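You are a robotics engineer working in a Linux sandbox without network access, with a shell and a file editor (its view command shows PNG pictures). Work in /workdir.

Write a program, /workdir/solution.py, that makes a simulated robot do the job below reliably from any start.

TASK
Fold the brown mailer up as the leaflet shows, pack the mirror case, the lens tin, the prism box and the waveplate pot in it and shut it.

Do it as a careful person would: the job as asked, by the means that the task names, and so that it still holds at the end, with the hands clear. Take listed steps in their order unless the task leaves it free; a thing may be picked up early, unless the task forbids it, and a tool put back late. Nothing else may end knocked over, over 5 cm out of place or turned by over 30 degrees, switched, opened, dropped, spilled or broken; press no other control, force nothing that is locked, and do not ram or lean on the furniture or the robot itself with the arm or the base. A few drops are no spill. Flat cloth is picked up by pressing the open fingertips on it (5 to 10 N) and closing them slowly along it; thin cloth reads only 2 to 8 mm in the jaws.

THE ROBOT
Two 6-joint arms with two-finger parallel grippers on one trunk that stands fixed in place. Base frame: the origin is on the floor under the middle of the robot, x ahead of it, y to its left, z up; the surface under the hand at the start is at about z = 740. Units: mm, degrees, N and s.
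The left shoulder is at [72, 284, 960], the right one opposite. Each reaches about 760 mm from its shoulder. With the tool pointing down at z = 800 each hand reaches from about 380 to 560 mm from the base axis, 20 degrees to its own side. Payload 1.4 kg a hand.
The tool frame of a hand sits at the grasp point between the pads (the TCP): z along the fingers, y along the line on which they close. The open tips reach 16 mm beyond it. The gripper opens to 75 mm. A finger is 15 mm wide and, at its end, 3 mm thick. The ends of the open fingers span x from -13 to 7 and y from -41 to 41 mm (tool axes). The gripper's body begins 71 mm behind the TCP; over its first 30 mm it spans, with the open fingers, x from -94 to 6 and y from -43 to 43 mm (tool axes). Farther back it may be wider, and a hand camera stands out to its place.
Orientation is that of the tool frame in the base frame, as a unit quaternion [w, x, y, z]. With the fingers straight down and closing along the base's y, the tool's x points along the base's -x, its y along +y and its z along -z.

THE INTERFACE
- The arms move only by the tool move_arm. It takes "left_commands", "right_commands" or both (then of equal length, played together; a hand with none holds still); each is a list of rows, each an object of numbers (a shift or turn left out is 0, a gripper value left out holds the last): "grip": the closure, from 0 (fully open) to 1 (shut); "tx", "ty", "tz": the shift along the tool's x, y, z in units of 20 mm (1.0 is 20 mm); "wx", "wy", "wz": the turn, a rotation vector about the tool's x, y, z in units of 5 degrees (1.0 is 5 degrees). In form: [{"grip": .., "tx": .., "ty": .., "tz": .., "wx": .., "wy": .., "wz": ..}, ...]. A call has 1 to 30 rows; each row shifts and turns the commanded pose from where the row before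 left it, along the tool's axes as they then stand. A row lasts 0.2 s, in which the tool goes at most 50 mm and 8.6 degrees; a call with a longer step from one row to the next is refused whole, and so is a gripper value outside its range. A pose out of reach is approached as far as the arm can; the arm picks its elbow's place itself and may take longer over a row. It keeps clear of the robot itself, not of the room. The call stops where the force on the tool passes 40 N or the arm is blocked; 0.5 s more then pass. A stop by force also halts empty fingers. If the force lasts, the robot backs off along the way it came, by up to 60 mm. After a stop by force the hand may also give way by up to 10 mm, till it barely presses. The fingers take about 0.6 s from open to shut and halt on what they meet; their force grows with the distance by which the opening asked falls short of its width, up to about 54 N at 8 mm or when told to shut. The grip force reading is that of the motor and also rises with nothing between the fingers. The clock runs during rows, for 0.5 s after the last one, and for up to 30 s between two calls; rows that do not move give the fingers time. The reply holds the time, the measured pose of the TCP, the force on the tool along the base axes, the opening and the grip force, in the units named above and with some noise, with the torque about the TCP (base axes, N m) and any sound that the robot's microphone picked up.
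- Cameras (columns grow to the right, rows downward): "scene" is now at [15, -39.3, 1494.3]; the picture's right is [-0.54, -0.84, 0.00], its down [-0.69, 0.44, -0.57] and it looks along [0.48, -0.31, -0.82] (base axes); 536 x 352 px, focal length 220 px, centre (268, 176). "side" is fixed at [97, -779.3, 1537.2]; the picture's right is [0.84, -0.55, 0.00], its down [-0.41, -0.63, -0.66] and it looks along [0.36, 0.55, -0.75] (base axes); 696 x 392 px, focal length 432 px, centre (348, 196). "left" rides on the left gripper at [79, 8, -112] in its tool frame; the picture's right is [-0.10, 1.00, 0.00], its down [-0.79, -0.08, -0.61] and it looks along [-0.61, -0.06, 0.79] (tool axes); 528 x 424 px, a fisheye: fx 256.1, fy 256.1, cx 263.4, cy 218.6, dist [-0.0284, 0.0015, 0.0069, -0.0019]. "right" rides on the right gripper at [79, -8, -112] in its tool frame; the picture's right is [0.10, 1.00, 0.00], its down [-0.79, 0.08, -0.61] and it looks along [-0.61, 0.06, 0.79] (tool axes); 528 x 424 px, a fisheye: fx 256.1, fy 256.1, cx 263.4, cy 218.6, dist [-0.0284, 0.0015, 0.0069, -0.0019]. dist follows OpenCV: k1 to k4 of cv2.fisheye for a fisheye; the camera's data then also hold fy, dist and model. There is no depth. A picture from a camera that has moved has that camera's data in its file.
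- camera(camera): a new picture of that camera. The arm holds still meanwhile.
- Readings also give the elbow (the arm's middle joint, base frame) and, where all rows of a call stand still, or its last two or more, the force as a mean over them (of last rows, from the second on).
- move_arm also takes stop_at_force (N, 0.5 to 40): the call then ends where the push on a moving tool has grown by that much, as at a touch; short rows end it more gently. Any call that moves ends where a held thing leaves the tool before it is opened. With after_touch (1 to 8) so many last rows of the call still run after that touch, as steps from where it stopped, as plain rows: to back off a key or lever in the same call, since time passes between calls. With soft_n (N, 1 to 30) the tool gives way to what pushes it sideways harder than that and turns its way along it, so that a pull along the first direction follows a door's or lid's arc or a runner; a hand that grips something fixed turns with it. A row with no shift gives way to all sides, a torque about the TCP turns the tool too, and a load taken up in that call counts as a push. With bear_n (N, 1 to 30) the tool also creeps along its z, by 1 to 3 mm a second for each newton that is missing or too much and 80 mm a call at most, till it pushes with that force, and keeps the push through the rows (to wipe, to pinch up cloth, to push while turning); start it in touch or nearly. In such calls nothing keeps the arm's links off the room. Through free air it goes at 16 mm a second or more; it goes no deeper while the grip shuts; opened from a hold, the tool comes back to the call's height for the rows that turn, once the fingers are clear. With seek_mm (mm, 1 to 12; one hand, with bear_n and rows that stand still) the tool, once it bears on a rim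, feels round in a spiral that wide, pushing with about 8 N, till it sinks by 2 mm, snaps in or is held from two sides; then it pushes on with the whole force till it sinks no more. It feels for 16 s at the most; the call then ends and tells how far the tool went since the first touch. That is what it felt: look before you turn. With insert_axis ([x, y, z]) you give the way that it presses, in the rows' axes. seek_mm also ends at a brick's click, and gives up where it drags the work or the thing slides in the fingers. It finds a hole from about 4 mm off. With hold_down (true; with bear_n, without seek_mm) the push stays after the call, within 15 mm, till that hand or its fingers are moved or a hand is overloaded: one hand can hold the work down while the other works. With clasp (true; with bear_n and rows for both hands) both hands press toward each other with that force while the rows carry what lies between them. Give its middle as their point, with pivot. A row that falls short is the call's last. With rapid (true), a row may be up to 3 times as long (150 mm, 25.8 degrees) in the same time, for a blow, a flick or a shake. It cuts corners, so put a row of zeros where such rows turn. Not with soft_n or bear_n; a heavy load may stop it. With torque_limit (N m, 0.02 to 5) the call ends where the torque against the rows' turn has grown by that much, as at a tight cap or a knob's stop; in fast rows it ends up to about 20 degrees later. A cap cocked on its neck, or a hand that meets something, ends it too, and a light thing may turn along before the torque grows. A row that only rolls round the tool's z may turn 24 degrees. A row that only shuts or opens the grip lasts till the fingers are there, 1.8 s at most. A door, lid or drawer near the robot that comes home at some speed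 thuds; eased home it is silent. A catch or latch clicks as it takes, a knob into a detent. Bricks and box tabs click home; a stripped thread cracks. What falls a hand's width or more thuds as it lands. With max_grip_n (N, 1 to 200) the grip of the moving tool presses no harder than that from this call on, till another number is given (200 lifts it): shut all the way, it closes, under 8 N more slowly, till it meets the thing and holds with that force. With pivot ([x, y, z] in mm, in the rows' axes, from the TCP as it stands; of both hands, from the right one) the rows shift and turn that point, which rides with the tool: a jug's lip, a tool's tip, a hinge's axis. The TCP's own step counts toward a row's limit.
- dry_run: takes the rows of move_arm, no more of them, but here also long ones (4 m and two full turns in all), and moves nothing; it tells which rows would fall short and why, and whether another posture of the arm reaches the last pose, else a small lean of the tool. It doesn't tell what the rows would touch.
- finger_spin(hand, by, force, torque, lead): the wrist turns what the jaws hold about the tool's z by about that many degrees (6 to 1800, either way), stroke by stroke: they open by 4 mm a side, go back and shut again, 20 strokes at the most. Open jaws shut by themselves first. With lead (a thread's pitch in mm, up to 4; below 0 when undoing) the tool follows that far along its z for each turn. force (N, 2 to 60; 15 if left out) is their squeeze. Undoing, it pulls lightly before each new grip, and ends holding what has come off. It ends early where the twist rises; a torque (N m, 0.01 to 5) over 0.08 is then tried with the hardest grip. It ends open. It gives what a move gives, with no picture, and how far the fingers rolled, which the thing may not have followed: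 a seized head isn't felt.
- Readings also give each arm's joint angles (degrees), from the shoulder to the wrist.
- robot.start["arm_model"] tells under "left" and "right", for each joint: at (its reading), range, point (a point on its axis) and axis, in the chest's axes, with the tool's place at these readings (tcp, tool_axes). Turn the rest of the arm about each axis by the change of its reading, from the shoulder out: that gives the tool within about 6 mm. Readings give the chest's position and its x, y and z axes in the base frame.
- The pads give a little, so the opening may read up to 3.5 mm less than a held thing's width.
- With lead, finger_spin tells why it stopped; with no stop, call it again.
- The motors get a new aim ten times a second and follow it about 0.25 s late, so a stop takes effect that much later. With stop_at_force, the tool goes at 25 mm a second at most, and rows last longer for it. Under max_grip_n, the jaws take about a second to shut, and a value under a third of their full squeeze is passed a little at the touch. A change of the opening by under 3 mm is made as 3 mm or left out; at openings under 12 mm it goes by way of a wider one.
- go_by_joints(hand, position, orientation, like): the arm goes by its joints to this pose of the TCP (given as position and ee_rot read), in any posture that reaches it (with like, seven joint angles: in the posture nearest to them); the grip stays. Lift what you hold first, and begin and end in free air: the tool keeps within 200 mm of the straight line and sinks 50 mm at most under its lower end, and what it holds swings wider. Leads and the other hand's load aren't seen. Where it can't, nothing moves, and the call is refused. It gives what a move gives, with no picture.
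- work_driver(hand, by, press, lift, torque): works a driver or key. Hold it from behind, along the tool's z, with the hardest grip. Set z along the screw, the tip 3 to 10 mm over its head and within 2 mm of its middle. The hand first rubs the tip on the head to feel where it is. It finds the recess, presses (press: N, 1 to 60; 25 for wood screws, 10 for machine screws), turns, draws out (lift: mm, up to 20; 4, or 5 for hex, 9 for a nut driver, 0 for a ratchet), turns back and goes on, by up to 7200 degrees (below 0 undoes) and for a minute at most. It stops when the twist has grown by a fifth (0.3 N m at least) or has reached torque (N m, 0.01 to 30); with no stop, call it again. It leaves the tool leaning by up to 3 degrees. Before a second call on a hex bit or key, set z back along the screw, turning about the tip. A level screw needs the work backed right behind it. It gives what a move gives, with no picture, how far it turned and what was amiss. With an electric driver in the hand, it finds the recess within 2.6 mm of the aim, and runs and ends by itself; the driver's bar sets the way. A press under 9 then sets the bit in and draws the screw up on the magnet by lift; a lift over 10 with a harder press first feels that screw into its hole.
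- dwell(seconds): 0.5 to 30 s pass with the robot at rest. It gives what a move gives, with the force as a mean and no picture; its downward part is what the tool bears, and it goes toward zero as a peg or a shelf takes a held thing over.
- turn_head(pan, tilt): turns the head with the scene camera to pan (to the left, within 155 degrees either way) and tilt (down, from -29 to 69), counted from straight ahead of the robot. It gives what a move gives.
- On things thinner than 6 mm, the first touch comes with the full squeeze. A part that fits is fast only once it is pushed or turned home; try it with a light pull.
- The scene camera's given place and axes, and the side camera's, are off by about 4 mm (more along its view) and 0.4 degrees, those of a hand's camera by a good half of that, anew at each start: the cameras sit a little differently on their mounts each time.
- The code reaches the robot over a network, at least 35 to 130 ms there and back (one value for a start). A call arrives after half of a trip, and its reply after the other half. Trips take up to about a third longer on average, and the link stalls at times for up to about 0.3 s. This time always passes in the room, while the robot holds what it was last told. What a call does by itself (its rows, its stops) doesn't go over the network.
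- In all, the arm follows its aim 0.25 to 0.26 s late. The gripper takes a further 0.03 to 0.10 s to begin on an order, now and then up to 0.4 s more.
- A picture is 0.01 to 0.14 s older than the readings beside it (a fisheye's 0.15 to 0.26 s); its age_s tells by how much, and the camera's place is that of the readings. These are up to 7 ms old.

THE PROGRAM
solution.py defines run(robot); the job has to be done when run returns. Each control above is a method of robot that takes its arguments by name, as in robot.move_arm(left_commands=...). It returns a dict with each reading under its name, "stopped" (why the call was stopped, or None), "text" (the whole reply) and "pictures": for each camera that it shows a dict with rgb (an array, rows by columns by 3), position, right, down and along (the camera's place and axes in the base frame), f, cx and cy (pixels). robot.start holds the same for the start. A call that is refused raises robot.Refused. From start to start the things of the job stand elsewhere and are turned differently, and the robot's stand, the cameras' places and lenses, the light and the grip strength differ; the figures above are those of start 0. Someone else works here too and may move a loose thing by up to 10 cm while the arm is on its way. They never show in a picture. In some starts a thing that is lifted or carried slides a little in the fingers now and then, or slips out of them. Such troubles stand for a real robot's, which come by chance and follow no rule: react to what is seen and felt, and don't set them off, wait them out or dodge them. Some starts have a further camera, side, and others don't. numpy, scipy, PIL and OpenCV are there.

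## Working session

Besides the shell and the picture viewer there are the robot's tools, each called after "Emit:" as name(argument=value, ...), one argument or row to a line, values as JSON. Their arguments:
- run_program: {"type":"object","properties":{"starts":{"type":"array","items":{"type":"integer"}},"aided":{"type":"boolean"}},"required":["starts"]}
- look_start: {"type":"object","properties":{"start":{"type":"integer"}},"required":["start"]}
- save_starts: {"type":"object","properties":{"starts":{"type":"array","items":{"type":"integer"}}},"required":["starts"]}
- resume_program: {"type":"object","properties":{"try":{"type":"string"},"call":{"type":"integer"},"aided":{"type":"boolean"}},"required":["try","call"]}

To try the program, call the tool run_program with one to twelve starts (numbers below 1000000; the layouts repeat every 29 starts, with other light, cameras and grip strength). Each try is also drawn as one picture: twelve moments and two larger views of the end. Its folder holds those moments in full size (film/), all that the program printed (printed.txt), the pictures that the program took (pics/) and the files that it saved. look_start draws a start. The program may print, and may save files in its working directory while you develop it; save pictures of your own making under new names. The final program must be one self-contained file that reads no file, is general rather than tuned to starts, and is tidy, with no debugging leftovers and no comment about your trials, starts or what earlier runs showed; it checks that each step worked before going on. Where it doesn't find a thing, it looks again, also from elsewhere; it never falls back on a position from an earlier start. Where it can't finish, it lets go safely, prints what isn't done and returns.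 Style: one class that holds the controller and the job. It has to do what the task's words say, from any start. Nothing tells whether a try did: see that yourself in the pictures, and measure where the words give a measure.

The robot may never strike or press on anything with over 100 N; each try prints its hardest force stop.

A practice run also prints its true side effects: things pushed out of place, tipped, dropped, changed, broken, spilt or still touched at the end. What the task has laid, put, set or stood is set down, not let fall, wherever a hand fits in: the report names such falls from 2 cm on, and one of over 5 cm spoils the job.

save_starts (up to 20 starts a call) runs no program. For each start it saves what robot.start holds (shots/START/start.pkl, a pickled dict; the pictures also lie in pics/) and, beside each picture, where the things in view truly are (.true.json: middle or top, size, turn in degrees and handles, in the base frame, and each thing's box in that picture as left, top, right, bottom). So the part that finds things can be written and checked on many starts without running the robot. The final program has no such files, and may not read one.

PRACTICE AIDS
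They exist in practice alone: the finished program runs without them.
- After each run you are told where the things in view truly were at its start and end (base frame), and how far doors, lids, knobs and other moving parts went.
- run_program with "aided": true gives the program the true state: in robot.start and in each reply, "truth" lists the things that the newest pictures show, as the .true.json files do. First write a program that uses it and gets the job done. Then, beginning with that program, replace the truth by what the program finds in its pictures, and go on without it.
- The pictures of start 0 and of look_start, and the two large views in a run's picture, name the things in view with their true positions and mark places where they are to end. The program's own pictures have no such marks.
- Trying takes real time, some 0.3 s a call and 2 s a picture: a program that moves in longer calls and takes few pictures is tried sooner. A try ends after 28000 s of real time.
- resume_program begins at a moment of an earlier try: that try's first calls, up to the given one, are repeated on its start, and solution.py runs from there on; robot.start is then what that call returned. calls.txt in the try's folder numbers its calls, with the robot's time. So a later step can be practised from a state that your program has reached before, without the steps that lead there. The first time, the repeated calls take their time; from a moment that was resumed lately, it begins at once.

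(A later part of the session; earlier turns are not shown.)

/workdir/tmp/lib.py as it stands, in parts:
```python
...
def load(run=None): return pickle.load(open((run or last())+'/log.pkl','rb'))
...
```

```bash
cd /workdir && cat src/a_head.py src/b_arm.py
```

```text
"""Folds a roll-end mailer from its flat blank, packs four things in it and shuts it.

Units are mm, degrees and N. The mailer frame has its origin on the table under the middle
of the mailer's floor, +Y toward the lid, +X to the right of that and +Z up.
"""
from types import SimpleNamespace

import cv2
import numpy as np
from scipy.ndimage import gaussian_filter1d
from scipy.optimize import least_squares
from scipy.spatial.transform import Rotation

HANDS = ('left', 'right')
SIDE = {'left': -1, 'right': 1}
OTHER = {'left': 'right', 'right': 'left'}
TABLE = 740.0
CARD = 3.0
TIP = 16.0
WORLD = np.eye(4)

JOINTS = [0, 1, 3, 4, 5, 6]                                  # the readings that are real joints
PLAY = np.array([.18, .6, .35, .38, .3, .33])                # how far friction leaves each joint behind
STIFFNESS = np.array([72., 72., 72., 9., 9., 9.]) * 1000     # N mm per radian
FLEX = .11                                                   # what the links add to the motors' give
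# Errors of an arm's readings: joint zeros, tilt of its foot, sag of two joints, seat of its camera.
ERROR_MEAN = np.r_[np.zeros(8), .15, .6, np.zeros(6)]
ERROR_SPREAD = np.r_[[4.] * 6, .7, .7, .15, .2, 2.5, 2.5, 3., .3, .3, .3]

# Cut edges of the right half of the flat blank, anticlockwise.
OUTLINE = [
    [(11, -129), (104, -129)],
    [(106, -127.2), (142, -124.8), (167, -111.3), (167, -73)],
    [(180, -63.4), (238.8, -60.7), (238.8, -48)],
    [(238.8, -22), (238.8, 22)],
    [(238.8, 48), (238.8, 60.7), (180, 63.4)],
    [(167, 73), (167, 111.3), (142, 124.8), (115, 126.7)],
    [(117, 139.3), (134.8, 158.5), (150.7, 186.7), (150.7, 233.5), (98, 252)],
    [(92.3, 262), (91.8, 300)],
    [(77, 315.6), (0, 315.6)],
]


def pose(place=(0, 0, 0), axes=np.eye(3)):
    matrix = np.eye(4)
    matrix[:3, :3], matrix[:3, 3] = axes, place
    return matrix


def turn(x=0., y=0., z=0.):
    """The rotation matrix of a rotation vector in degrees."""
    return cv2.Rodrigues(np.radians(np.array([x, y, z], float)))[0]


def turn_of(axes):
    """The rotation vector, in degrees, of a rotation matrix."""
    return np.degrees(Rotation.from_matrix(axes[:3, :3]).as_rotvec())


def shift(values):
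    """The pose of three shifts and a rotation vector."""
    return pose(values[:3], turn(*values[3:]))


def flat(x, y, yaw):
    """The frame of something that lies on the table."""
    return pose((x, y, TABLE), turn(z=yaw))


def yaw_of(frame):
    return np.degrees(np.arctan2(frame[1, 0], frame[0, 0]))


def wrap(angle, period=360):
    return (angle + period / 2) % period - period / 2


def inverse(frame):
    return pose(-frame[:3, :3].T @ frame[:3, 3], frame[:3, :3].T)


def apply(frame, points):
    return np.asarray(points, float) @ frame[:3, :3].T + frame[:3, 3]


def unit(vector):
    vector = np.asarray(vector, float)
    return vector / (np.linalg.norm(vector, axis=-1, keepdims=True) + 1e-12)


def polar(angle):
    return np.array([np.cos(np.radians(angle)), np.sin(np.radians(angle))])


def lean(heading, x=0., y=0.):
    """Tool axes: fingers down, the gripper's body toward the heading, then leant toward x and y."""
    return turn(-y, x) @ turn(z=heading) @ np.diag([-1., 1., -1.])


def aim(point, axes, force=(0, 0, 0), width=None, finger=0.):
    """A waypoint: a fingertip at a point, pushing with a force. finger is the tip's y on the tool."""
    place = np.asarray(point, float) - axes @ (0, finger, TIP)
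    return SimpleNamespace(pose=pose(place, axes), force=np.asarray(force, float), width=width)


def blend(first, second, share):
    """The waypoint part of the way from one waypoint to another."""
    a, b = first.pose, second.pose
    axes = a[:3, :3] @ turn(*share * turn_of(inverse(a) @ b))
    tips = apply(a, (0, 0, TIP)) * (1 - share) + apply(b, (0, 0, TIP)) * share
    return aim(tips, axes, first.force * (1 - share) + second.force * share,
               first.width * (1 - share) + second.width * share)


def camera_pose(picture):
    axes = np.array([picture['right'], picture['down'], picture['along']]).T
    return pose(picture['position'], Rotation.from_matrix(axes).as_matrix())


def project(picture, camera, points):
    """The pixels of points, which are given in the same frame as the camera's pose."""
    seen = (points - camera[:3, 3]) @ camera[:3, :3]
    if picture.get('model') == 'fisheye':
        radius = np.hypot(seen[..., 0], seen[..., 1]) + 1e-9
        angle = np.arctan2(radius, seen[..., 2])
        bent = angle * np.polyval([*picture['dist'][::-1], 1], angle ** 2)
        scale = np.where(angle < 1.4, bent / radius, 1e3)
    else:
        scale = 1 / np.maximum(seen[..., 2], 1e-3)
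    focal = (picture['f'], picture.get('fy', picture['f']))
    return seen[..., :2] * scale[..., None] * focal + (picture['cx'], picture['cy'])


def rays(picture, camera, pixels):
    """The directions in which a camera sees these pixels."""
    focal = (picture['f'], picture.get('fy', picture['f']))
    plane = (np.asarray(pixels, float) - (picture['cx'], picture['cy'])) / focal
    depth = np.ones(plane.shape[:-1])
    if picture.get('model') == 'fisheye':
        angle = bent = np.linalg.norm(plane, axis=-1) + 1e-9
        for _ in range(5):
            angle = bent / np.polyval([*picture['dist'][::-1], 1], angle ** 2)
        depth = bent / np.tan(angle)
    return unit(np.concatenate([plane, depth[..., None]], -1)) @ camera[:3, :3].T


def on_level(picture, camera, pixels, height):
    """Where the rays of these pixels meet a level plane."""
    directions = rays(picture, camera, pixels)
    return camera[:3, 3] + directions * (height - camera[2, 3]) / np.minimum(directions[..., 2:], -1e-3)


def outline_points(step=4):
    """Points on the top of the flat blank's cut edges, and the edges' outward normals."""
    points, normals = [], []
    for line in OUTLINE:
        for a, b in zip(np.array(line[:-1], float), np.array(line[1:], float)):
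            length, along = np.linalg.norm(b - a), unit(b - a)
            for distance in np.linspace(3, length - 3, int((length - 6) / step) + 1):
                points.append([*(a + distance * along), CARD])
                normals.append([along[1], -along[0], 0])
    return [np.r_[half, np.multiply(half, (-1, 1, 1))] for half in (points, normals)]


class MailerPacker:
    """Drives the two arms and does the job."""

    def __init__(self, robot):
        self.robot = robot
        self.now = robot.start
        self.arms = {hand: self.new_arm(hand) for hand in HANDS}
        self.mailer = WORLD       # the mailer frame in the base frame
        self.side = 1             # -1 while waypoints are mirrored, for the mailer's other side
        self.views = []           # where the hand cameras stood over the flat blank
        self.lies = []            # the places [x, y, yaw] at which the flat blank has lain
        for hand in HANDS:
            self.resync(hand)

    # ------------------------------------------------------------------ arms

    def new_arm(self, hand):
        model = self.now['arm_model'][hand]
        chest = pose(self.now['chest position'], np.array(self.now['chest axes']).T)
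        axes = unit(np.array(model['axis'])[JOINTS] @ chest[:3, :3].T)
        cross = np.cross(np.eye(3), axes[:, None])
        tool = pose(model['tcp'], Rotation.from_matrix(np.array(model['tool_axes']).T).as_matrix())
        return SimpleNamespace(zero=np.array(model['at'])[JOINTS], limits=np.array(model['range'])[JOINTS],
                               points=apply(chest, np.array(model['point'])[JOINTS]), axes=axes,
                               cross=cross, tool=chest @ tool, errors=ERROR_MEAN.copy())

    def chain(self, hand, joints):
        """The tool's pose as the robot reads it at these joints, and the joints' points and axes."""
        arm = self.arms[hand]
        angles = np.radians(joints - arm.zero)[:, None, None]
        turns = np.eye(3) + np.sin(angles) * arm.cross + (1 - np.cos(angles)) * (arm.cross @ arm.cross)
        axes, place, points, directions = np.eye(3), np.zeros(3), np.zeros((6, 3)), np.zeros((6, 3))
        for i in range(6):
            points[i], directions[i] = axes @ arm.points[i] + place, axes @ arm.axes[i]
            axes = axes @ turns[i]
            place = points[i] - axes @ arm.points[i]
        return pose(place, axes) @ arm.tool, points, directions

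    def true_chain(self, hand, joints, errors=None):
        """The same for the true tool, which the errors of the readings put elsewhere."""
        arm = self.arms[hand]
        errors = arm.errors if errors is None else errors
        tool, points, directions = self.chain(hand, joints + errors[:6])
        lever = apply(tool, (-30, 0, -150)) - points[2:4]
        weight = .015 * (lever[:, 1] * directions[2:4, 0] - lever[:, 0] * directions[2:4, 1])
        sag = np.r_[0, 0, -errors[8:10] * weight, 0, 0]
        tool, points, directions = self.chain(hand, joints + errors[:6] + sag)
        tilt = turn(*errors[6:8])
        foot = pose(arm.points[0] - tilt @ arm.points[0], tilt)
        return foot @ tool, apply(foot, points), directions @ tilt.T

    def solve(self, hand, target, joints, chain=None):
        """The joints nearest to a pose of the tool, and by how much the fingertips miss it."""
        low, high = (self.arms[hand].limits + (1.5, -1.5)).T
        low[2] = 22
        chain = chain or self.true_chain
        for _ in range(30):
            tool, points, directions = chain(hand, joints)
            tip = apply(tool, (0, 0, TIP))
            miss = np.r_[apply(target, (0, 0, TIP)) - tip, turn_of(target[:3, :3] @ tool[:3, :3].T)]
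            slopes = np.r_[np.radians(np.cross(directions, tip - points).T), directions.T]
            free = np.ones(6)
            for _ in range(2):
                usable = slopes * free
                step = np.linalg.solve(usable.T @ usable + .005 * np.eye(6), usable.T @ miss)
                free *= ~((joints <= low) & (step < 0) | (joints >= high) & (step > 0))
            if np.abs(step).max() < .01:
                break
            joints = np.clip(joints + step * min(1, 15 / np.abs(step).max()), low, high)
        return joints, np.linalg.norm(miss)

    def read_tool(self, hand):
        w, x, y, z = self.now[hand + '_ee_rot']
        return pose(self.now[hand + '_position'], Rotation.from_quat([x, y, z, w]).as_matrix())

    def read_joints(self, hand):
        joints = np.array(self.now[hand + '_joint angles'])[JOINTS]
        return self.solve(hand, self.read_tool(hand), joints, self.chain)[0]

    def tool(self, hand):
        """The true pose of the tool in the base frame."""
        joints = self.read_joints(hand)
        strain = self.solve(hand, self.arms[hand].command, joints, self.chain)[0] - joints
        return self.true_chain(hand, joints - FLEX * strain)[0]

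    def tip(self, hand):
        """The point between the fingertips in the mailer frame."""
        return apply(inverse(self.work()) @ self.tool(hand), (0, 0, TIP))

    def work(self):
        """The mailer frame, mirrored to the side that is being worked on."""
        return self.mailer @ np.diag([self.side, 1., 1., 1.])

    def resync(self, hand):
        """Takes where the arm has got to as its command, as the robot does after a stop."""
        arm = self.arms[hand]
        arm.command, arm.joints = self.read_tool(hand), self.read_joints(hand)
        arm.force, arm.slack, arm.width = np.zeros(3), np.zeros(6), self.now[hand + '_width']

    def call(self, name, **arguments):
        reply = getattr(self.robot, name)(**arguments)
        if 'left_position' in reply:
            self.now = reply
        return reply

    def move(self, paths, frame=None, mm=35., degrees=6., still=0, **options):
        """Takes hands through their waypoints together, by so many mm and degrees a row at most.

        Waypoints are in the mailer frame unless another is given. Tells whether nothing stopped the move.
        """
        frame = self.work() if frame is None else frame
        mirror = np.diag([1., np.sign(np.linalg.det(frame)), 1., 1.])
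        count = max(map(len, paths.values()))
        routes = {}
        for hand, path in paths.items():
            arm = self.arms[hand]
            route = [SimpleNamespace(pose=self.true_chain(hand, arm.joints)[0], force=arm.force, width=arm.width)]
            for point in path + path[-1:] * (count - len(path)):
                route.append(SimpleNamespace(pose=frame @ point.pose @ mirror, force=frame[:3, :3] @ point.force,
                                             width=route[-1].width if point.width is None else point.width))
            routes[hand] = route
        steps = {hand: [] for hand in paths}
        for leg in range(count):
            legs = {hand: route[leg:leg + 2] for hand, route in routes.items()}
            sizes = [max(np.linalg.norm(b.pose[:3, 3] - a.pose[:3, 3]) / mm, np.linalg.norm(b.force - a.force) / 3,
                         np.linalg.norm(turn_of(inverse(a.pose) @ b.pose)) / degrees) for a, b in legs.values()]
            rows = max(1, int(np.ceil(max(sizes) - 1e-3)))
            for hand, (a, b) in legs.items():
                steps[hand] += [blend(a, b, (i + 1) / rows) for i in range(rows)]
        commands = {hand: [self.command(hand, step) for step in route + route[-1:] * still]
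                    for hand, route in steps.items()}
        return self.send(commands, **options)

    def command(self, hand, step):
        """The pose and width to ask for, so that the soft arm reaches a waypoint and pushes as it says."""
        arm = self.arms[hand]
        before = arm.command
        joints, arm.miss = self.solve(hand, step.pose, arm.joints)
        tool, points, directions = self.chain(hand, joints)
        torques = (np.cross(apply(tool, (0, 0, TIP)) - points, step.force) * directions).sum(1)
        arm.slack = np.clip(arm.slack + (joints - arm.joints) / .05, -1, 1)
        asked = joints + arm.slack * PLAY + np.degrees(torques / STIFFNESS)
        arm.command = self.chain(hand, np.clip(asked, *(arm.limits + (.3, -.3)).T))[0]
        arm.joints, arm.force, arm.width = joints, step.force, step.width
        return before, arm.command, step.width

    def send(self, commands, **options):
        rows = {hand: [] for hand in commands}
        for together in zip(*commands.values()):
            changes = [inverse(before) @ after for before, after, _ in together]
            parts = int(max(max(np.linalg.norm(change[:3, 3]) / 48, np.linalg.norm(turn_of(change)) / 8.3)
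                            for change in changes)) + 1
            for hand, change, (_, _, width) in zip(commands, changes, together):
                spin = turn_of(change) / parts
                for part in range(parts):
                    values = np.r_[turn(*-part * spin) @ change[:3, 3] / parts / 20, spin / 5,
                                   np.clip(1 - width / 75, 0, 1)]
                    rows[hand].append(dict(zip(('tx', 'ty', 'tz', 'wx', 'wy', 'wz', 'grip'), values.tolist())))
        for first in range(0, len(rows[hand]), 30):
            reply = self.call('move_arm', **options,
                              **{name + '_commands': part[first:first + 30] for name, part in rows.items()})
            if reply['stopped'] or any('out of reach' in key for key in reply):
                for hand in commands:
                    self.resync(hand)
                return False
        return True

    # ------------------------------------------------------------------ the flat blank

    def look(self, hand):
        """A picture from a hand's camera, with the camera's true pose in the base frame."""
        picture = self.call('camera', camera=hand)['pictures'][hand]
        picture['mount'] = inverse(self.read_tool(hand)) @ camera_pose(picture)
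        picture['joints'] = self.read_joints(hand)
        return picture, self.tool(hand) @ picture['mount'] @ shift(self.arms[hand].errors[10:])

    @staticmethod
    def card_edges(picture, camera, points, normals, reach):
        """Searches across the expected cut edges for the step from brown card to the table."""
        image = cv2.GaussianBlur(picture['rgb'].astype(np.float32), (0, 0), .6)
        pixels = project(picture, camera, points)
        along = unit(project(picture, camera, points + np.cross((0, 0, .5), normals)) - pixels)
        across = along[:, ::-1] * (1, -1)
        across *= np.sign((across * (project(picture, camera, points + normals / 2) - pixels)).sum(1))[:, None]
        offsets = np.arange(-reach - 6, reach + 6.1, .5)
        line = pixels[:, None] + across[:, None] * offsets[:, None]
        profile = np.mean([cv2.remap(image, (line + side * along[:, None]).astype(np.float32), None,
                                     cv2.INTER_LINEAR) for side in (-1, 0, 1)], 0)
        smooth = gaussian_filter1d(profile, 1.5, axis=1) + 5
        inside, outside = smooth[:, 4:-20], smooth[:, 20:-4]
        warmth = outside[..., 0] / outside[..., 2]
        likely = ((inside[..., 0] / inside[..., 2] > 1.22 * warmth) & (inside[..., 0] > 45)
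                  & (outside.mean(-1) > .55 * inside.mean(-1)))
        fall = -gaussian_filter1d(profile, 1.5, axis=1, order=1)[:, 12:-12]
        fall = (fall[..., 0] - .7 * np.median(warmth[likely] if likely.any() else 1) * fall[..., 2]) / inside[..., 0]
        each = np.arange(len(points))
        best = np.clip(np.where(likely, fall, 0).argmax(1), 1, fall.shape[1] - 2)
        before, peak, after = (fall[each, best + i] for i in (-1, 0, 1))
        found = likely[each, best] & (peak > .02) & (peak > before) & (peak > after)
        distance = offsets[12:-12][best] + .25 * (before - after) / np.minimum(before - 2 * peak + after, -1e-9)
        return found, (pixels + across * distance[:, None])[found], across[found]

    def fit_blank(self, picture, camera, reaches=(25, 18, 10, 6, 4, 3, 3)):
        """Refines a camera's pose in the mailer frame on the flat blank's outline; counts the points that fit."""
        points, normals = outline_points()
        for reach in reaches:
            found, edges, across = self.card_edges(picture, camera, points, normals, reach)
            for _ in range(5):
                misses = [((project(picture, camera @ shift(change), points[found]) - edges) * across).sum(1)
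                          for change in np.r_[np.zeros((1, 6)), .01 * np.eye(6)]]
                slopes = (np.array(misses[1:]) - misses[0]) / .01
                weighted = slopes / (1 + (misses[0] / max(.5, reach / 6)) ** 2)
                damping = np.diag([.01] * 3 + [.1] * 3)
                camera = camera @ shift(-np.linalg.solve(weighted @ slopes.T + damping, weighted @ misses[0]))
        return camera, int((np.abs(misses[0]) < .5).sum())

    def fit_arms(self):
        """Finds the arms' errors and the blank's places that explain all views of the blank."""
        guesses = np.ravel(self.lies)

        def misses(values):
            errors, lies = dict(zip(HANDS, values[:32].reshape(2, 16))), values[32:].reshape(-1, 3)
            result = [(errors[hand] - ERROR_MEAN) / ERROR_SPREAD for hand in HANDS]
            result.append(((lies - guesses.reshape(-1, 3)) / self.lie_spread).ravel())
            for hand, lie, picture, camera in self.views:
                seen = flat(*lies[lie]) @ camera @ inverse(picture['mount'] @ shift(errors[hand][10:]))
                change = inverse(seen) @ self.true_chain(hand, picture['joints'], errors[hand])[0]
                result.append(np.r_[change[:3, 3] / .6, turn_of(change) / .12])
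            return np.concatenate(result)

        start = np.r_[self.arms['left'].errors, self.arms['right'].errors, guesses]
        fit = least_squares(misses, start, loss='soft_l1', f_scale=2.5, max_nfev=25, ftol=1e-4)
        for hand, errors in zip(HANDS, fit.x[:32].reshape(2, 16)):
            self.arms[hand].errors = errors
        self.mailer = flat(*fit.x[-3:])
        return fit

    def view_blank(self, hand):
        """Takes a view of the flat blank with a hand's camera and learns from it."""
        picture, camera = self.look(hand)
        camera, count = self.fit_blank(picture, inverse(self.mailer) @ camera)
        if count < 90:
            return False
        self.views.append((hand, len(self.lies) - 1, picture, camera))
        self.fit_arms()
        return True
```

```bash
cd /workdir && cat src/c_fold.py dev/devx.py dev/e18.py dev/e19.py dev/e20.py dev/e21.py
```

```text
    # ------------------------------------------------------------------ folding

    def hold(self, hand, point, axes, force=15.):
        """Pins the mailer to the table with shut fingertips."""
        self.move({hand: [aim((*point, 110), axes, width=0), aim((*point, 15), axes)]})
        self.move({hand: [aim((*point, 5), axes), aim((*point, 5), axes, (0, 0, -force))]}, mm=5)

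    def rise(self, *hands, height=110.):
        """Takes the load off the fingertips and lifts them straight up."""
        paths = {}
        for hand in hands:
            tool = self.true_chain(hand, self.arms[hand].joints)[0]
            x, y, z = apply(tool, (0, 0, TIP))
            paths[hand] = [aim((x, y, level), tool[:3, :3]) for level in (z + 3, max(TABLE + height, z + 3))]
        self.move(paths, WORLD)

    def reaching(self, hand, point):
        """Tool axes, in the base frame, with which a hand reaches a point on the table at ease."""
        away = point[:2] - self.arms[hand].points[0][:2]
        slant = np.clip((np.linalg.norm(away) - 420) / 4.4, 0, 48)
        return lean(np.degrees(np.arctan2(away[1], away[0])), *-slant * unit(away))

    def slide(self, spots, frames, press=5.):
        """Presses fingertips on spots of the mailer and takes it through these frames."""
        paths = {}
        for hand, spot in spots.items():
            track = np.array([apply(frame, (*spot, 4)) for frame in frames])
            pulls = (.5 * press + .6) * unit(np.gradient(track, axis=0))
            paths[hand] = [aim(point, self.reaching(hand, point), pull - (0, 0, press), 0)
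                           for point, pull in zip(track, pulls)]

        def above(point, height, force=0.):
            return aim(apply(point.pose, (0, 0, TIP)) + (0, 0, height), point.pose[:3, :3], (0, 0, -force), 0)

        self.move({hand: [above(path[0], 100), above(path[0], 12)] for hand, path in paths.items()}, WORLD)
        self.move({hand: [above(path[0], 0), above(path[0], 0, press), path[0]] for hand, path in paths.items()},
                  WORLD, mm=5)
        self.move({hand: path[1:] + [above(path[-1], 0, press), above(path[-1], 5)] for hand, path in paths.items()},
                  WORLD, mm=10)
        self.move({hand: [above(path[-1], 100)] for hand, path in paths.items()}, WORLD)
        self.mailer = frames[-1]

import pickle, os
np.set_printoptions(precision=1, suppress=True, linewidth=200)
SHORT={'front wall':'FW','back wall':'BW','lid':'LID','tuck flap':'TK','left front ear':'LFE','right front ear':'RFE','left back ear':'LBE','right back ear':'RBE','left outer wall':'LO','left wall top':'LT','left inner wall':'LI','right outer wall':'RO','right wall top':'RT','right inner wall':'RI','left lid wing':'LW','right lid wing':'RW'}
class Dev(MailerPacker):
    lie_spread=np.array([.4,.4,.3]); side=1
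    def __init__(s, robot, state=None):
        s.log=[]; s.calls=0; s.T={}; s.verbose=False
        if state:
            s.__dict__.update(pickle.load(open(f'/workdir/state/{state}.pkl','rb'))); s.robot=robot; s.now=robot.start if 'left_position' in robot.start else s.now
        else: super().__init__(robot)
        s.take(robot.start)
    def take(s,r):
        s.T.update({t['name']:t for t in r.get('truth',[])})
    def call(s,name,**kw):
        r=super().call(name,**kw); s.calls+=1; s.take(r)
        for l in r['text'].split('\n'):
            if not l.startswith(('left_','right_','chest','head','clock','taken')) and 'allow a turn' not in l and 'stops so far' not in l and l.strip(): print('   >>',s.calls,l[:230])
        s.log.append(dict(name=name,call=s.calls,reply=r,now={k:v for k,v in s.now.items() if k not in('pictures','truth')},cmd={h:a.command.copy() for h,a in s.arms.items()},errors={h:a.errors.copy() for h,a in s.arms.items()},mailer=s.mailer.copy(),T=dict(s.T),tag=getattr(s,'tag','')))
        return r
    def keep(s,name):
        print('== state',name,'call',s.calls)
        pickle.dump({k:v for k,v in s.__dict__.items() if k not in ('robot','log')},open(f'/workdir/state/{name}.pkl','wb'))
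    def save(s): pickle.dump(s.log,open('log.pkl','wb'))
    def pic(s,c='scene',tag=''):
        s.tag=tag
        try: r=s.look(c) if c in HANDS else s.call('camera',camera=c)
        except s.robot.Refused: r=None
        s.tag=''; return r
    def true_lie(s):
        m=s.T['brown mailer']; return [m['centre'][0],m['centre'][1],m['yaw']]
    def sync(s): s.mailer=flat(*s.true_lie())
    def ang(s): return {v:s.T['brown mailer '+k]['now'] for k,v in SHORT.items() if 'brown mailer '+k in s.T}
    def rep(s,tag='',*hands):
        m=s.T['brown mailer']; D=inverse(s.mailer)@flat(*s.true_lie()); o=f'{tag} #{s.calls} d={D[0,3]:.0f},{D[1,3]:.0f},{yaw_of(D):.0f}'+(f' tilt {m["tilt"]}' if m.get('tilt') else '')
        o+=' '+' '.join('%s=%.0f'%kv for kv in s.ang().items() if abs(kv[1])>1.5)
        for h in hands:
            want=apply(inverse(s.work())@s.true_chain(h,s.arms[h].joints)[0],(0,0,TIP))
            o+=f' | {h[0]} {s.tip(h).round(0)} e{(s.tip(h)-want).round(0)} F{(np.array(s.now[h+"_contact_force"])@s.work()[:3,:3]).round(0)} w{s.now[h+"_width"]:.0f}'+(' MISS %.0f'%s.arms[h].miss if getattr(s.arms[h],'miss',0)>1 else '')
        print(o.replace('. ',' ').replace('.]',']').replace('  ',' ').replace('  ',' '))
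    def home(s,*hands):
        s.move({h:[aim((280,-SIDE[h]*450,960),lean(-SIDE[h]*20),width=75)] for h in hands or HANDS},WORLD)
    def prepare(s):
        s.home(); s.pic(); s.lies=[s.true_lie()]; s.sync(); y0=s.mailer[1,3]*.7
        for h in ('right','left'):
            g=-SIDE[h]
            for x,y,z,yaw,pit,ro in [(310,150,884,0,10,0),(330,80,834,-75,0,0),(310,120,810,-20,-15,0),(400,100,840,-30,0,25)]:
                s.move({h:[aim((x,g*y+y0,z),lean(g*yaw,pit,g*ro))]},WORLD,still=3); ok=s.view_blank(h)
                if not ok: print('no view',h)
            s.home(h)
        f=s.fit_arms(); print('cal',[a.errors.round(1) for a in s.arms.values()],'res',np.abs(f.fun[35:]).mean().round(2),f.x[32:])
def run(robot):
    global D
    D=None
    try: job(robot)
    finally:
        if D is not None: D.save()
def dev(robot,state=None):
    global D
    D=Dev(robot,state); return D
def yz(y0,a,r,x=0,off=0): p=r*polar(a)+off*polar(a+90); return np.r_[x,y0+p[0],1.5+p[1]]
def fyz(a,rad,tan): return np.r_[0,rad*polar(a)+tan*polar(a+90)]
def ear(e,f,r,z,off): u=np.array([polar(f)[0],-e*polar(f)[1]]); n=np.array([polar(f)[1],e*polar(f)[0]]); return np.r_[np.array([104.8,e*66.4])+r*u+off*n,z], np.r_[-n,0]
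def carry(s,h,hd,goal):
    a=np.array(s.true_lie()); s.sync(); s.side=1; g=np.array(goal,float); g[2]=a[2]+wrap(g[2]-a[2])
    G=lambda z,w:aim((0,-67.5,z),lean(hd),width=w)
    s.move({h:[G(140,40),G(35,40)]}); s.move({h:[G(35,0)]},still=3)
    s.move({h:[SimpleNamespace(pose=flat(*(a+(g-a)*t))@G(35,0).pose,force=np.zeros(3),width=0) for t in np.linspace(0,1,7)[1:]]},WORLD,mm=20,still=1)
    s.mailer=flat(*g); s.rep('carried',h)
    s.move({h:[G(35,30)]},still=2); s.move({h:[G(140,30)]}); s.rep('released',h)
def job(robot):
    s=dev(robot,'s24'); F,L='right','left'
    H=lambda f:aim((10,105,5),lean(180,0,25),f)
    N=8; w=30; A=lambda p,f=(0,0,0),a=0:aim(p,lean(180,0,-12+a/2),f,w,w/2)
    s.move({F:[A((35,-138,15))]})
    s.move({F:[A((35,-135,2)),A((35,-135,2),(0,0,-3)),A((35,-129,2),(0,4,-3)),A((35,-129,2),(0,N,-1))],L:[H((0,0,-15))]*3+[H((0,-4,-17))]},mm=4,still=1)
    s.move({F:[A(yz(66.4,180-a,195.4,35),fyz(180-a,-N,-min(2,.7+a/9)),a) for a in (4,8,16,24,30)]},mm=8); s.rep('lift',F)
    s.move({F:[A(yz(66.4,180-a,195.4,35),fyz(180-a,-n,-t),a) for a,n,t in ((22,6,1.2),(14,4,.6),(7,2,0))]+[A(yz(66.4,173,215,35))],L:[H((0,-3,-16)),H((0,0,-15))]},mm=12); s.rep('down',F); s.keep('t24')
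    s.rise(L,height=30); s.rise(F,height=50)
    s.move({L:[aim((0,340,80),lean(180,0,50))]})
    s.hold(F,(30,-18),lean(180,0,-35),18); s.rep('hold',F)
    P=lambda a,r,l,f,off=4:aim(yz(66.4,a,r,0,-off),lean(180,0,l),fyz(a,0,f),0)
    s.move({L:[aim((0,335,25),lean(180,0,55)),aim((0,330,5),lean(180,0,55)),aim((0,303,5),lean(180,0,55))]},mm=12); s.rep('under',L)
    for a,r,l,f in ((12,236,55,.6),(22,232,55,1),(35,228,60,1.2),(50,225,60,1.2),(70,220,58,1.2),(88,210,50,1.2),(92,130,42,2),(110,125,35,2),(125,125,30,2)):
        s.move({L:[P(a,r,l,f)]},mm=15); s.rep('push %d'%a,L)
        if s.ang()['BW']<a-25: return
    s.pic('side')
    s.move({F:[aim((30,-18,10),lean(180,0,-35)),aim((30,-120,60),lean(180,0,-45)),aim((30,-260,100),lean(180,0,-35))]},mm=25); s.rep('away',F,L)
    for a,r,l,f in ((140,120,25,2),(155,120,20,2),(170,120,15,2),(150,120,20,1.4),(130,120,28,.9),(110,120,35,.4),(90,120,40,0),(70,120,50,0)):
        s.move({L:[P(a,r,l,f)]},mm=15); s.rep('push %d'%a,L)
    s.pic('side'); s.keep('v24')
def job(robot):
    s=dev(robot,'t24'); F,L='right','left'
    H=lambda f:aim((10,105,5),lean(180,0,25),f)
    s.move({F:[aim((35,-150,25),lean(180,0,-50),width=0),aim((35,-142,5),lean(180,0,-52)),aim((35,-116,5),lean(180,0,-52))]},mm=12); s.rep('under',F)
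    def K(t,a,r,l,f): return aim(yz(66.4,180-t,132.8,35)+yz(0,180-t-a,r,0,4)-(0,0,1.5),lean(180,0,l),fyz(180-t-a,0,-f))
    for t,a,r,l,f in ((15,3,46,-52,1.2),(25,10,45,-52,3),(25,30,45,-55,5),(25,50,47,-50,5),(25,62,48,-45,5)):
        s.move({F:[K(t,a,r,l,f)],L:[H((0,-f/2,-17))]},mm=12); s.rep(f'hook {t} {a}',F)
    s.move({F:[K(20,45,48,-50,1.5),K(6,32,48,-55,0),K(6,25,90,-55,0)],L:[H((0,0,-15))]},mm=15); s.rep('off',F); s.keep('u24')
    s.rise(L,height=30); s.rise(F,height=90)
    s.move({L:[aim((0,340,80),lean(180,0,50))]})
    s.hold(F,(30,-15),lean(180,0,-35),18); s.rep('hold',F)
    P=lambda a,r,l,f,off=4,rad=0:aim(yz(66.4,a,r,0,-off),lean(180,0,l),fyz(a,rad,f),0)
    s.move({L:[aim((0,335,25),lean(180,0,55)),aim((0,330,5),lean(180,0,55)),aim((0,303,5),lean(180,0,55))]},mm=12); s.rep('under',L)
    s.move({L:[P(*v) for v in ((12,236,55,.6),(22,232,55,1),(35,228,57,1.2),(50,215,60,1.2),(65,190,60,1.4),(75,130,55,1.9))]},mm=20); s.rep('push',L)
    for v in ((82,50,48,4),(100,50,38,5),(120,50,30,5),(132,50,25,5,4,-1)):
        s.move({L:[P(*v)]},mm=15); s.rep('push %d'%v[0],L)
        if s.ang()['BW']<v[0]-25: return
    s.pic('side')
    s.move({F:[aim((30,-15,6),lean(180,0,-35)),aim((30,-25,22),lean(180,0,-38)),aim((30,-140,95),lean(180,0,-45)),aim((30,-260,120),lean(180,0,-35))]},mm=25); s.rep('away',F,L)
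    for v in ((142,50,20,7,4,-1.5),(150,50,18,8,4,-1.5),(156,50,15,8,4,-1),(140,50,20,4),(120,50,30,2.5),(100,50,35,1),(80,50,45,0),(60,60,50,0)):
        s.move({L:[P(*v)]},mm=15); s.rep('push %d'%v[0],L)
    s.pic('side'); s.keep('v24')
def job(robot):
    s=dev(robot,'v24'); F,L='right','left'; s.pic(); s.sync()
    s.move({L:[aim((60,130,70),lean(180,0,40)),aim((60,200,290),lean(180,0,10)),aim((30,0,290),lean(180,0,0))]})
    s.hold(L,(30,8),lean(180,0,8),19); s.rep('hold',L)
    P=lambda a,r,l,f,rad=0:aim(yz(-66.4,180-a,r,-10,4),lean(180,0,l),fyz(180-a,rad,-f),0)
    s.move({F:[aim((-10,-160,50),lean(180,0,-50),width=0),aim((-10,-145,6),lean(180,0,-52)),aim((-10,-115,6),lean(180,0,-52))]},mm=20); s.rep('under',F)
    for v in ((35,52,-55,3),(60,52,-52,5),(90,54,-42,5),(120,54,-42,5),(140,54,-42,8)):
        s.move({F:[P(*v)]},mm=12); s.rep('push %d'%v[0],F)
        if s.ang()['FW']<v[0]-30: return
    back=[P(130,54,-42,3),P(100,54,-42,1.5),P(70,54,-45,0)]; fwd=[P(100,54,-42,2),P(130,54,-42,5)]
    for f,t in ((8,0),(8,15),(12,0),(16,0)):
        s.move({F:fwd*(f>8 or t>0)+[P(150,54,-42,f)]},mm=12,still=1)
        if t: s.call('dwell',seconds=t)
        s.rep(f'press {f} {t}',F)
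        s.move({F:back},mm=12); s.rep('  back',F)
    s.call('dwell',seconds=20); s.rep('later')
    s.rise(F,height=150); s.rise(L,height=280); s.pic('side'); s.keep('x24')
def job(robot):
    s=dev(robot,'x24'); s.home('left'); s.pic()
    carry(s,'right',0,(395,-30,-52)); carry(s,'right',180,(390,0,-90)); s.side=1
    s.move({'right':[aim((200,-40,160),lean(100))]}); s.pic(); s.keep('y24'); s.sync()
    for s.side,h in ((1,'right'),(-1,'left')):
        o=OTHER[h]; S='R' if s.side>0 else 'L'
        s.move({h:[aim((230,0,150),lean(60))]})
        s.move({o:[aim((-200,-10,160),lean(0,-10,0)),aim((-85,-5,110),lean(0,-20,0))]})
        s.hold(o,(-68,-5),lean(0,-20,0),17); s.rep('hold',o)
        def E(e,f,hd,lx,ly,off,F=1.5,z=26): p,n=ear(e,f,45,z,off); return aim(p,lean(hd,lx,ly),F*n,0)
        s.move({h:[aim((215,60,90),lean(50,36,5),width=0),aim((200,110,50),lean(50,36,5)),E(1,-38,54,36,6,7,0)]}); s.rep('start',h)
        for v in ((0,51,38,0,7),(30,49,37,0,8),(60,36,37,-10,9),(90,35,35,-15,9),(125,20,24,-20,8),(152,16,22,-26,7)):
            s.move({h:[E(1,*v)]},mm=12)
            if s.side>0: s.rep('back %d'%v[0],h)
        s.call('dwell',seconds=10); s.rep('dwelt',h)
        s.move({h:[E(1,*v) for v in ((125,20,24,-20,8,.7),(95,35,35,-15,9,0),(70,36,37,-10,9,0))]+[aim((200,-10,90),lean(35,25,-10))]},mm=20); s.rep('off',h)
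        s.move({h:[aim((150,-105,90),lean(30,5,-14)),E(-1,-38,30,5,-14,8,0)]}); s.rep('start',h)
        for v in ((0,36,3,-15,6),(45,35,14,-14,7),(90,35,20,0,9),(125,30,20,7,8),(152,27,20,9,7)):
            s.move({h:[E(-1,*v)]},mm=12)
            if s.side>0: s.rep('front %d'%v[0],h)
        s.call('dwell',seconds=10); s.rep('dwelt',h)
        s.move({h:[E(-1,*v) for v in ((125,30,20,7,8,.7),(95,35,20,0,9,0),(70,35,18,-5,9,0))]+[aim((200,-30,120),lean(45,10,0))]},mm=20); s.rep('off',h)
        s.rise(o,height=130); s.pic('side')
    s.side=1; s.move({'left':[aim((-230,0,150),lean(90))],'right':[aim((230,0,150),lean(90))]}); s.pic('side'); s.pic(); s.keep('z24')
```

```bash
cd /workdir && cat tmp/lib.py tmp/col.py tmp/opt.py; ls start0/pics runs/031_start24 runs/031_start24/pics runs/032_start24/pics; cat start0/pics/000_scene.true.json 2>/dev/null | head -5; python3 -c "
import json
d=json.load(open('shots/24/pics/000_scene.true.json'))
for t in d: print(t)
"
```

```text
import glob,pickle,sys,os
exec(''.join(open(f).read() for f in sorted(glob.glob('/workdir/src/[a-y]_*.py')))+open('/workdir/dev/devx.py').read())
def blank(st=24):
    class R: start=pickle.load(open(f'/workdir/shots/{st}/start.pkl','rb'))
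    return Dev(R)
def last(k=-1): return sorted(glob.glob('/workdir/runs/*'))[k]
def load(run=None): return pickle.load(open((run or last())+'/log.pkl','rb'))
def bright(im,g=.7): return (255*(im/255.)**g).astype(np.uint8)
def sheet(ims,cols,w=None,name='a'):
    w=w or ims[0].shape[1]; ims=[cv2.resize(i,(w,int(i.shape[0]*w/i.shape[1])),interpolation=cv2.INTER_CUBIC if w>i.shape[1] else cv2.INTER_AREA) for i in ims]
    h=max(i.shape[0] for i in ims); ims=[np.pad(i,((0,h-i.shape[0]),(0,0),(0,0))) for i in ims]
    ims+=[ims[0]*0]*(-len(ims)%cols)
    cv2.imwrite(f'/workdir/tmp/{name}.png',np.vstack([np.hstack(ims[i:i+cols]) for i in range(0,len(ims),cols)])[...,::-1])
exec(open('/workdir/tmp/lib.py').read())
from scipy.spatial import cKDTree
def _mirror(poly): return [(-x,y) for x,y in poly][::-1]
PAN={'B':(None,None,None,[(-108.2,-66.4),(108.2,-66.4),(108.2,66.4),(-108.2,66.4)]),
 'FW':('B',(0,-66.4),(-1,0),[(-104.8,-129),(104.8,-129),(104.8,-66.4),(-104.8,-66.4)]),
 'BW':('B',(0,66.4),(1,0),[(-104.8,66.4),(104.8,66.4),(104.8,129),(-104.8,129)]),
 'LID':('BW',(0,129),(1,0),[(-96.6,129),(96.6,129),(96.6,258.6),(-96.6,258.6)]),
 'TK':('LID',(0,258.6),(1,0),[(-92.3,258.6),(92.3,258.6),(91.8,302),(87,311),(77,315.6),(-77,315.6),(-87,311),(-91.8,302)])}
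for n,par,x,poly in (('FE','FW',104.8,[(104.8,-127.2),(142,-124.8),(167,-111.3),(167,-73),(163,-69.5),(104.8,-69.5)]),
   ('BE','BW',104.8,[(104.8,69.5),(163,69.5),(167,73),(167,111.3),(142,124.8),(104.8,127.2)]),
   ('O','B',108.2,[(108.2,-68),(171.2,-68),(171.2,68),(108.2,68)]),('T','O',171.2,[(171.2,-63.6),(178,-63.6),(178,63.6),(171.2,63.6)]),
   ('I','T',178,[(178,-63.4),(238.8,-60.7),(238.8,60.7),(178,63.4)]),
   ('W','LID',96.6,[(96.6,131),(117,139.3),(134.8,158.5),(150.7,186.7),(150.7,233.5),(96.6,252.5)])):
    for sd,sg in (('R',1),('L',-1)):
        PAN[sd+n]=(par if par in ('B','FW','BW','LID') else sd+par,(sg*x,0),(0,-sg),poly if sg>0 else _mirror(poly))
def pposes(ang):
    T={'B':np.eye(4)}
    if 'tilt' in ang: R=turn(-ang['tilt']); p=np.array([0,66.4,1.5]); T['B']=pose(p-R@p,R)
    for n,(par,p,a,poly) in PAN.items():
        if par:
            g=ang.get(n,0); R=turn(a[0]*g,a[1]*g); p=np.array([p[0],p[1],1.5]); T[n]=T[par]@pose(p-R@p,R)
    return T
def on(ang,n,x,y,z=1.5): return apply(pposes(ang)[n],(x,y,z))
def boxpts(x,y,z,st=5):
    g=np.stack(np.meshgrid(*[np.linspace(a,b,max(2,int((b-a)/st)+1)) for a,b in (x,y,z)],indexing='ij'),-1)
    m=np.ones(g.shape[:3],bool); m[1:-1,1:-1,1:-1]=False; return g[m]
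def cyl(a,b,r,st=7):
    a,b=np.array(a,float),np.array(b,float); u=unit(b-a); v=unit(np.cross(u,(.3,.5,.8))); w=np.cross(u,v)
    t=np.linspace(0,1,int(np.linalg.norm(b-a)/st)+2); f=np.linspace(0,6.28,int(6.28*r/st)+3)
    return (a+t[:,None,None]*(b-a)+r*(np.cos(f)[:,None]*v+np.sin(f)[:,None]*w)).reshape(-1,3)
FS=np.array([(16,-5,7,2.5),(0,-18,7,6),(-20,-36,7,13),(-40,-55,7,22),(-58,-70,7,30),(-75,-70,7,30)])[::-1]
def parts(h,w):
    F=[]
    for z in np.arange(16,-76,-2.):
        x0,x1,t=[np.interp(z,FS[:,0],FS[:,k]) for k in (1,2,3)]
        F.append(boxpts((x0,x1),(w/2,w/2+t),(z,z),4))
    F=np.vstack(F); F=np.r_[F,F*(1,-1,1)]; cy=-8*SIDE[h]
    return dict(tip=F[F[:,2]>6],fing=F[F[:,2]<=6],body=boxpts((-94,6),(-45,45),(-101,-71)),cyl=np.r_[cyl((-44,0,-101),(-44,0,-200),30),cyl((-44,0,-200),(-44,0,-255),38)],
                cam=np.r_[boxpts((66,98),(cy-20,cy+20),(-136,-102)),cyl((-14,cy,-120),(70,cy,-120),7)])
def pdist(P,poly):
    poly=np.array(poly,float); a=poly; b=np.roll(poly,-1,0); d=b-a; Q=P[:,None,:2]-a
    t=np.clip((Q*d).sum(-1)/(d*d).sum(-1),0,1); e=np.linalg.norm(Q-t[...,None]*d,axis=-1).min(1)
    cr=d[:,0]*Q[...,1]-d[:,1]*Q[...,0]; ins=(cr>=0).all(1)|(cr<=0).all(1)
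    return np.hypot(np.where(ins,0,e),P[:,2]-1.5)-1.5
class Chk:
    def __init__(c,x=350,y=0,yaw=-90):
        c.s=blank(24); c.M=flat(x,y,yaw); c.q={h:c.s.solve(h,aim((330,-SIDE[h]*200,850),lean(0)).pose,c.s.read_joints(h))[0] for h in HANDS}; c.P={}
    def put(c,h,wp):
        T=c.M@wp.pose; q,miss=c.s.solve(h,T,c.q[h]); c.q[h]=q; _,J,A=c.s.true_chain(h,q)
        P={k:apply(wp.pose,v) for k,v in parts(h,wp.width or 0).items()}; J=apply(inverse(c.M),J)
        P['arm']=np.r_[cyl(J[2],J[3],38,12),cyl(J[1],J[2],38,12)]; c.P[h]=P; return q,miss
    def __call__(c,tag,ang,lim=12,**wps):
        o=tag; T=pposes(ang)
        for h,wp in wps.items():
            q,miss=c.put(h,wp); o+=f' | {h[0]} q{q.round(0).astype(int)}'+(f' MISS {miss:.0f}' if miss>.5 else '')
            for k,P in c.P[h].items():
                for n in PAN:
                    d=pdist(apply(inverse(T[n]),P),PAN[n][3]).min()
                    if d<(lim if k not in('tip','fing') else 2 if k=='tip' else 3): o+=f' {k}-{n}:{d:.0f}'
                if k not in('tip',) and P[:,2].min()<(2 if k=='fing' else 8): o+=f' {k}-table:{P[:,2].min():.0f}'
                W=apply(c.M,P); m=(W[:,0]<150)&(W[:,2]<920)&(W[:,2]>840)
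                if k!='arm' and m.any(): o+=f' {k}-PLATE'
        if len(c.P)==2:
            a,b=[np.vstack(list(c.P[h].values())) for h in HANDS]; d=cKDTree(a[::3]).query(b[::3])[0].min()
            if d<80: o+=f' | hands {d:.0f}'
        print(o.replace('  ',' ').replace('  ',' '))
exec(open('/workdir/tmp/col.py').read())
from scipy.optimize import minimize
from functools import lru_cache
Z=(0,0,0)
@lru_cache(None)
def sparse(h,w):
    P=parts(h,w); r=np.random.default_rng(0); o={}
    F=[]
    for z in np.arange(4,-76,-6.):
        x0,x1,t=[np.interp(z,FS[:,0],FS[:,k]) for k in (1,2,3)]
        F+=[(x,g*(w/2+y),z) for x in np.linspace(x0,x1,4) for y in (0,t) for g in (1,-1)]
    o['fing']=np.array(F); o['body']=boxpts((-94,6),(-45,45),(-101,-71),12); cy=-8*SIDE[h]
    o['cyl']=np.r_[cyl((-44,0,-101),(-44,0,-200),30,16),cyl((-44,0,-200),(-44,0,-255),38,16)]
    o['cam']=np.r_[boxpts((66,98),(cy-20,cy+20),(-136,-102),12),cyl((-14,cy,-120),(70,cy,-120),7,14)]
    return o
class Opt(Chk):
    def cloud(c,h,wp):
        T=c.M@wp.pose; q,miss=c.s.solve(h,T,c.q[h]); _,J,A=c.s.true_chain(h,q); J=apply(inverse(c.M),J)
        P={k:apply(wp.pose,v) for k,v in sparse(h,int(wp.width or 0)).items()}; P['arm']=cyl(J[2],J[3],38,25)
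        return P,q,miss
    def cost(c,h,wp,T,other,touch,want=20):
        P,q,miss=c.cloud(h,wp); big=np.vstack([P[k] for k in P if k!='fing']); J=miss**2
        lim=c.s.arms[h].limits; J+=(np.maximum(0,14-np.minimum(q-lim[:,0],lim[:,1]-q))**2).sum()*.5+max(0,50-q[2])**2*.2
        for n in PAN:
            I=inverse(T[n]); d=pdist(apply(I,big),PAN[n][3]).min(); J+=max(0,want-d)**2
            d=pdist(apply(I,P['fing']),PAN[n][3]).min(); J+=max(0,(2 if n in touch else 8)-d)**2*2
        J+=max(0,30-big[:,2].min())**2
        W=apply(c.M,big); J+=max(0,190-W[W[:,2]<930,0].min(initial=999))**2
        if other is not None: J+=max(0,45-other.query(np.r_[big,P['fing']])[0].min())**2*.5
        return J
    def best(c,tag,h,ang,point,x0,hold=None,touch=(),w=0,finger=0,prior=(.02,.05,.05)):
        T=pposes(ang); other=None; wps={}
        if hold is not None:
            c.put(OTHER[h],hold); other=cKDTree(np.vstack(list(c.P[OTHER[h]].values()))[::3]); wps[OTHER[h]]=hold
        x0=np.array(x0,float); mk=lambda x:aim(point,lean(*x),Z,w,finger); c.put(h,mk(x0))
        f=lambda x:c.cost(h,mk(x),T,other,touch)+(np.array(prior)*(x-x0)**2).sum()
        r=minimize(f,x0,method='Nelder-Mead',options=dict(initial_simplex=np.r_[[x0],x0+np.diag([20,10,10])],maxfev=90,xatol=1,fatol=1))
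        c(f'{tag} {r.x.round(0).astype(int)} J{r.fun:.0f}',ang,lim=15,**{h:mk(r.x)},**{}); return r.x
runs/031_start24:
calls.txt
film
film.png
log.pkl
pics
printed.txt
solution.py

runs/031_start24/pics:
105_side.json
105_side.png
106_scene.json
106_scene.png
133_side.json
133_side.png

runs/032_start24/pics:
134_side.json
134_side.png
136_scene.json
136_scene.png
151_scene.json
151_scene.png
178_side.json
178_side.png
204_side.json
204_side.png
206_side.json
206_side.png
207_scene.json
207_scene.png

start0/pics:
000_left.json
000_left.png
000_right.json
000_right.png
000_scene.json
000_scene.png
000_side.json
000_side.png
time_s
things
```

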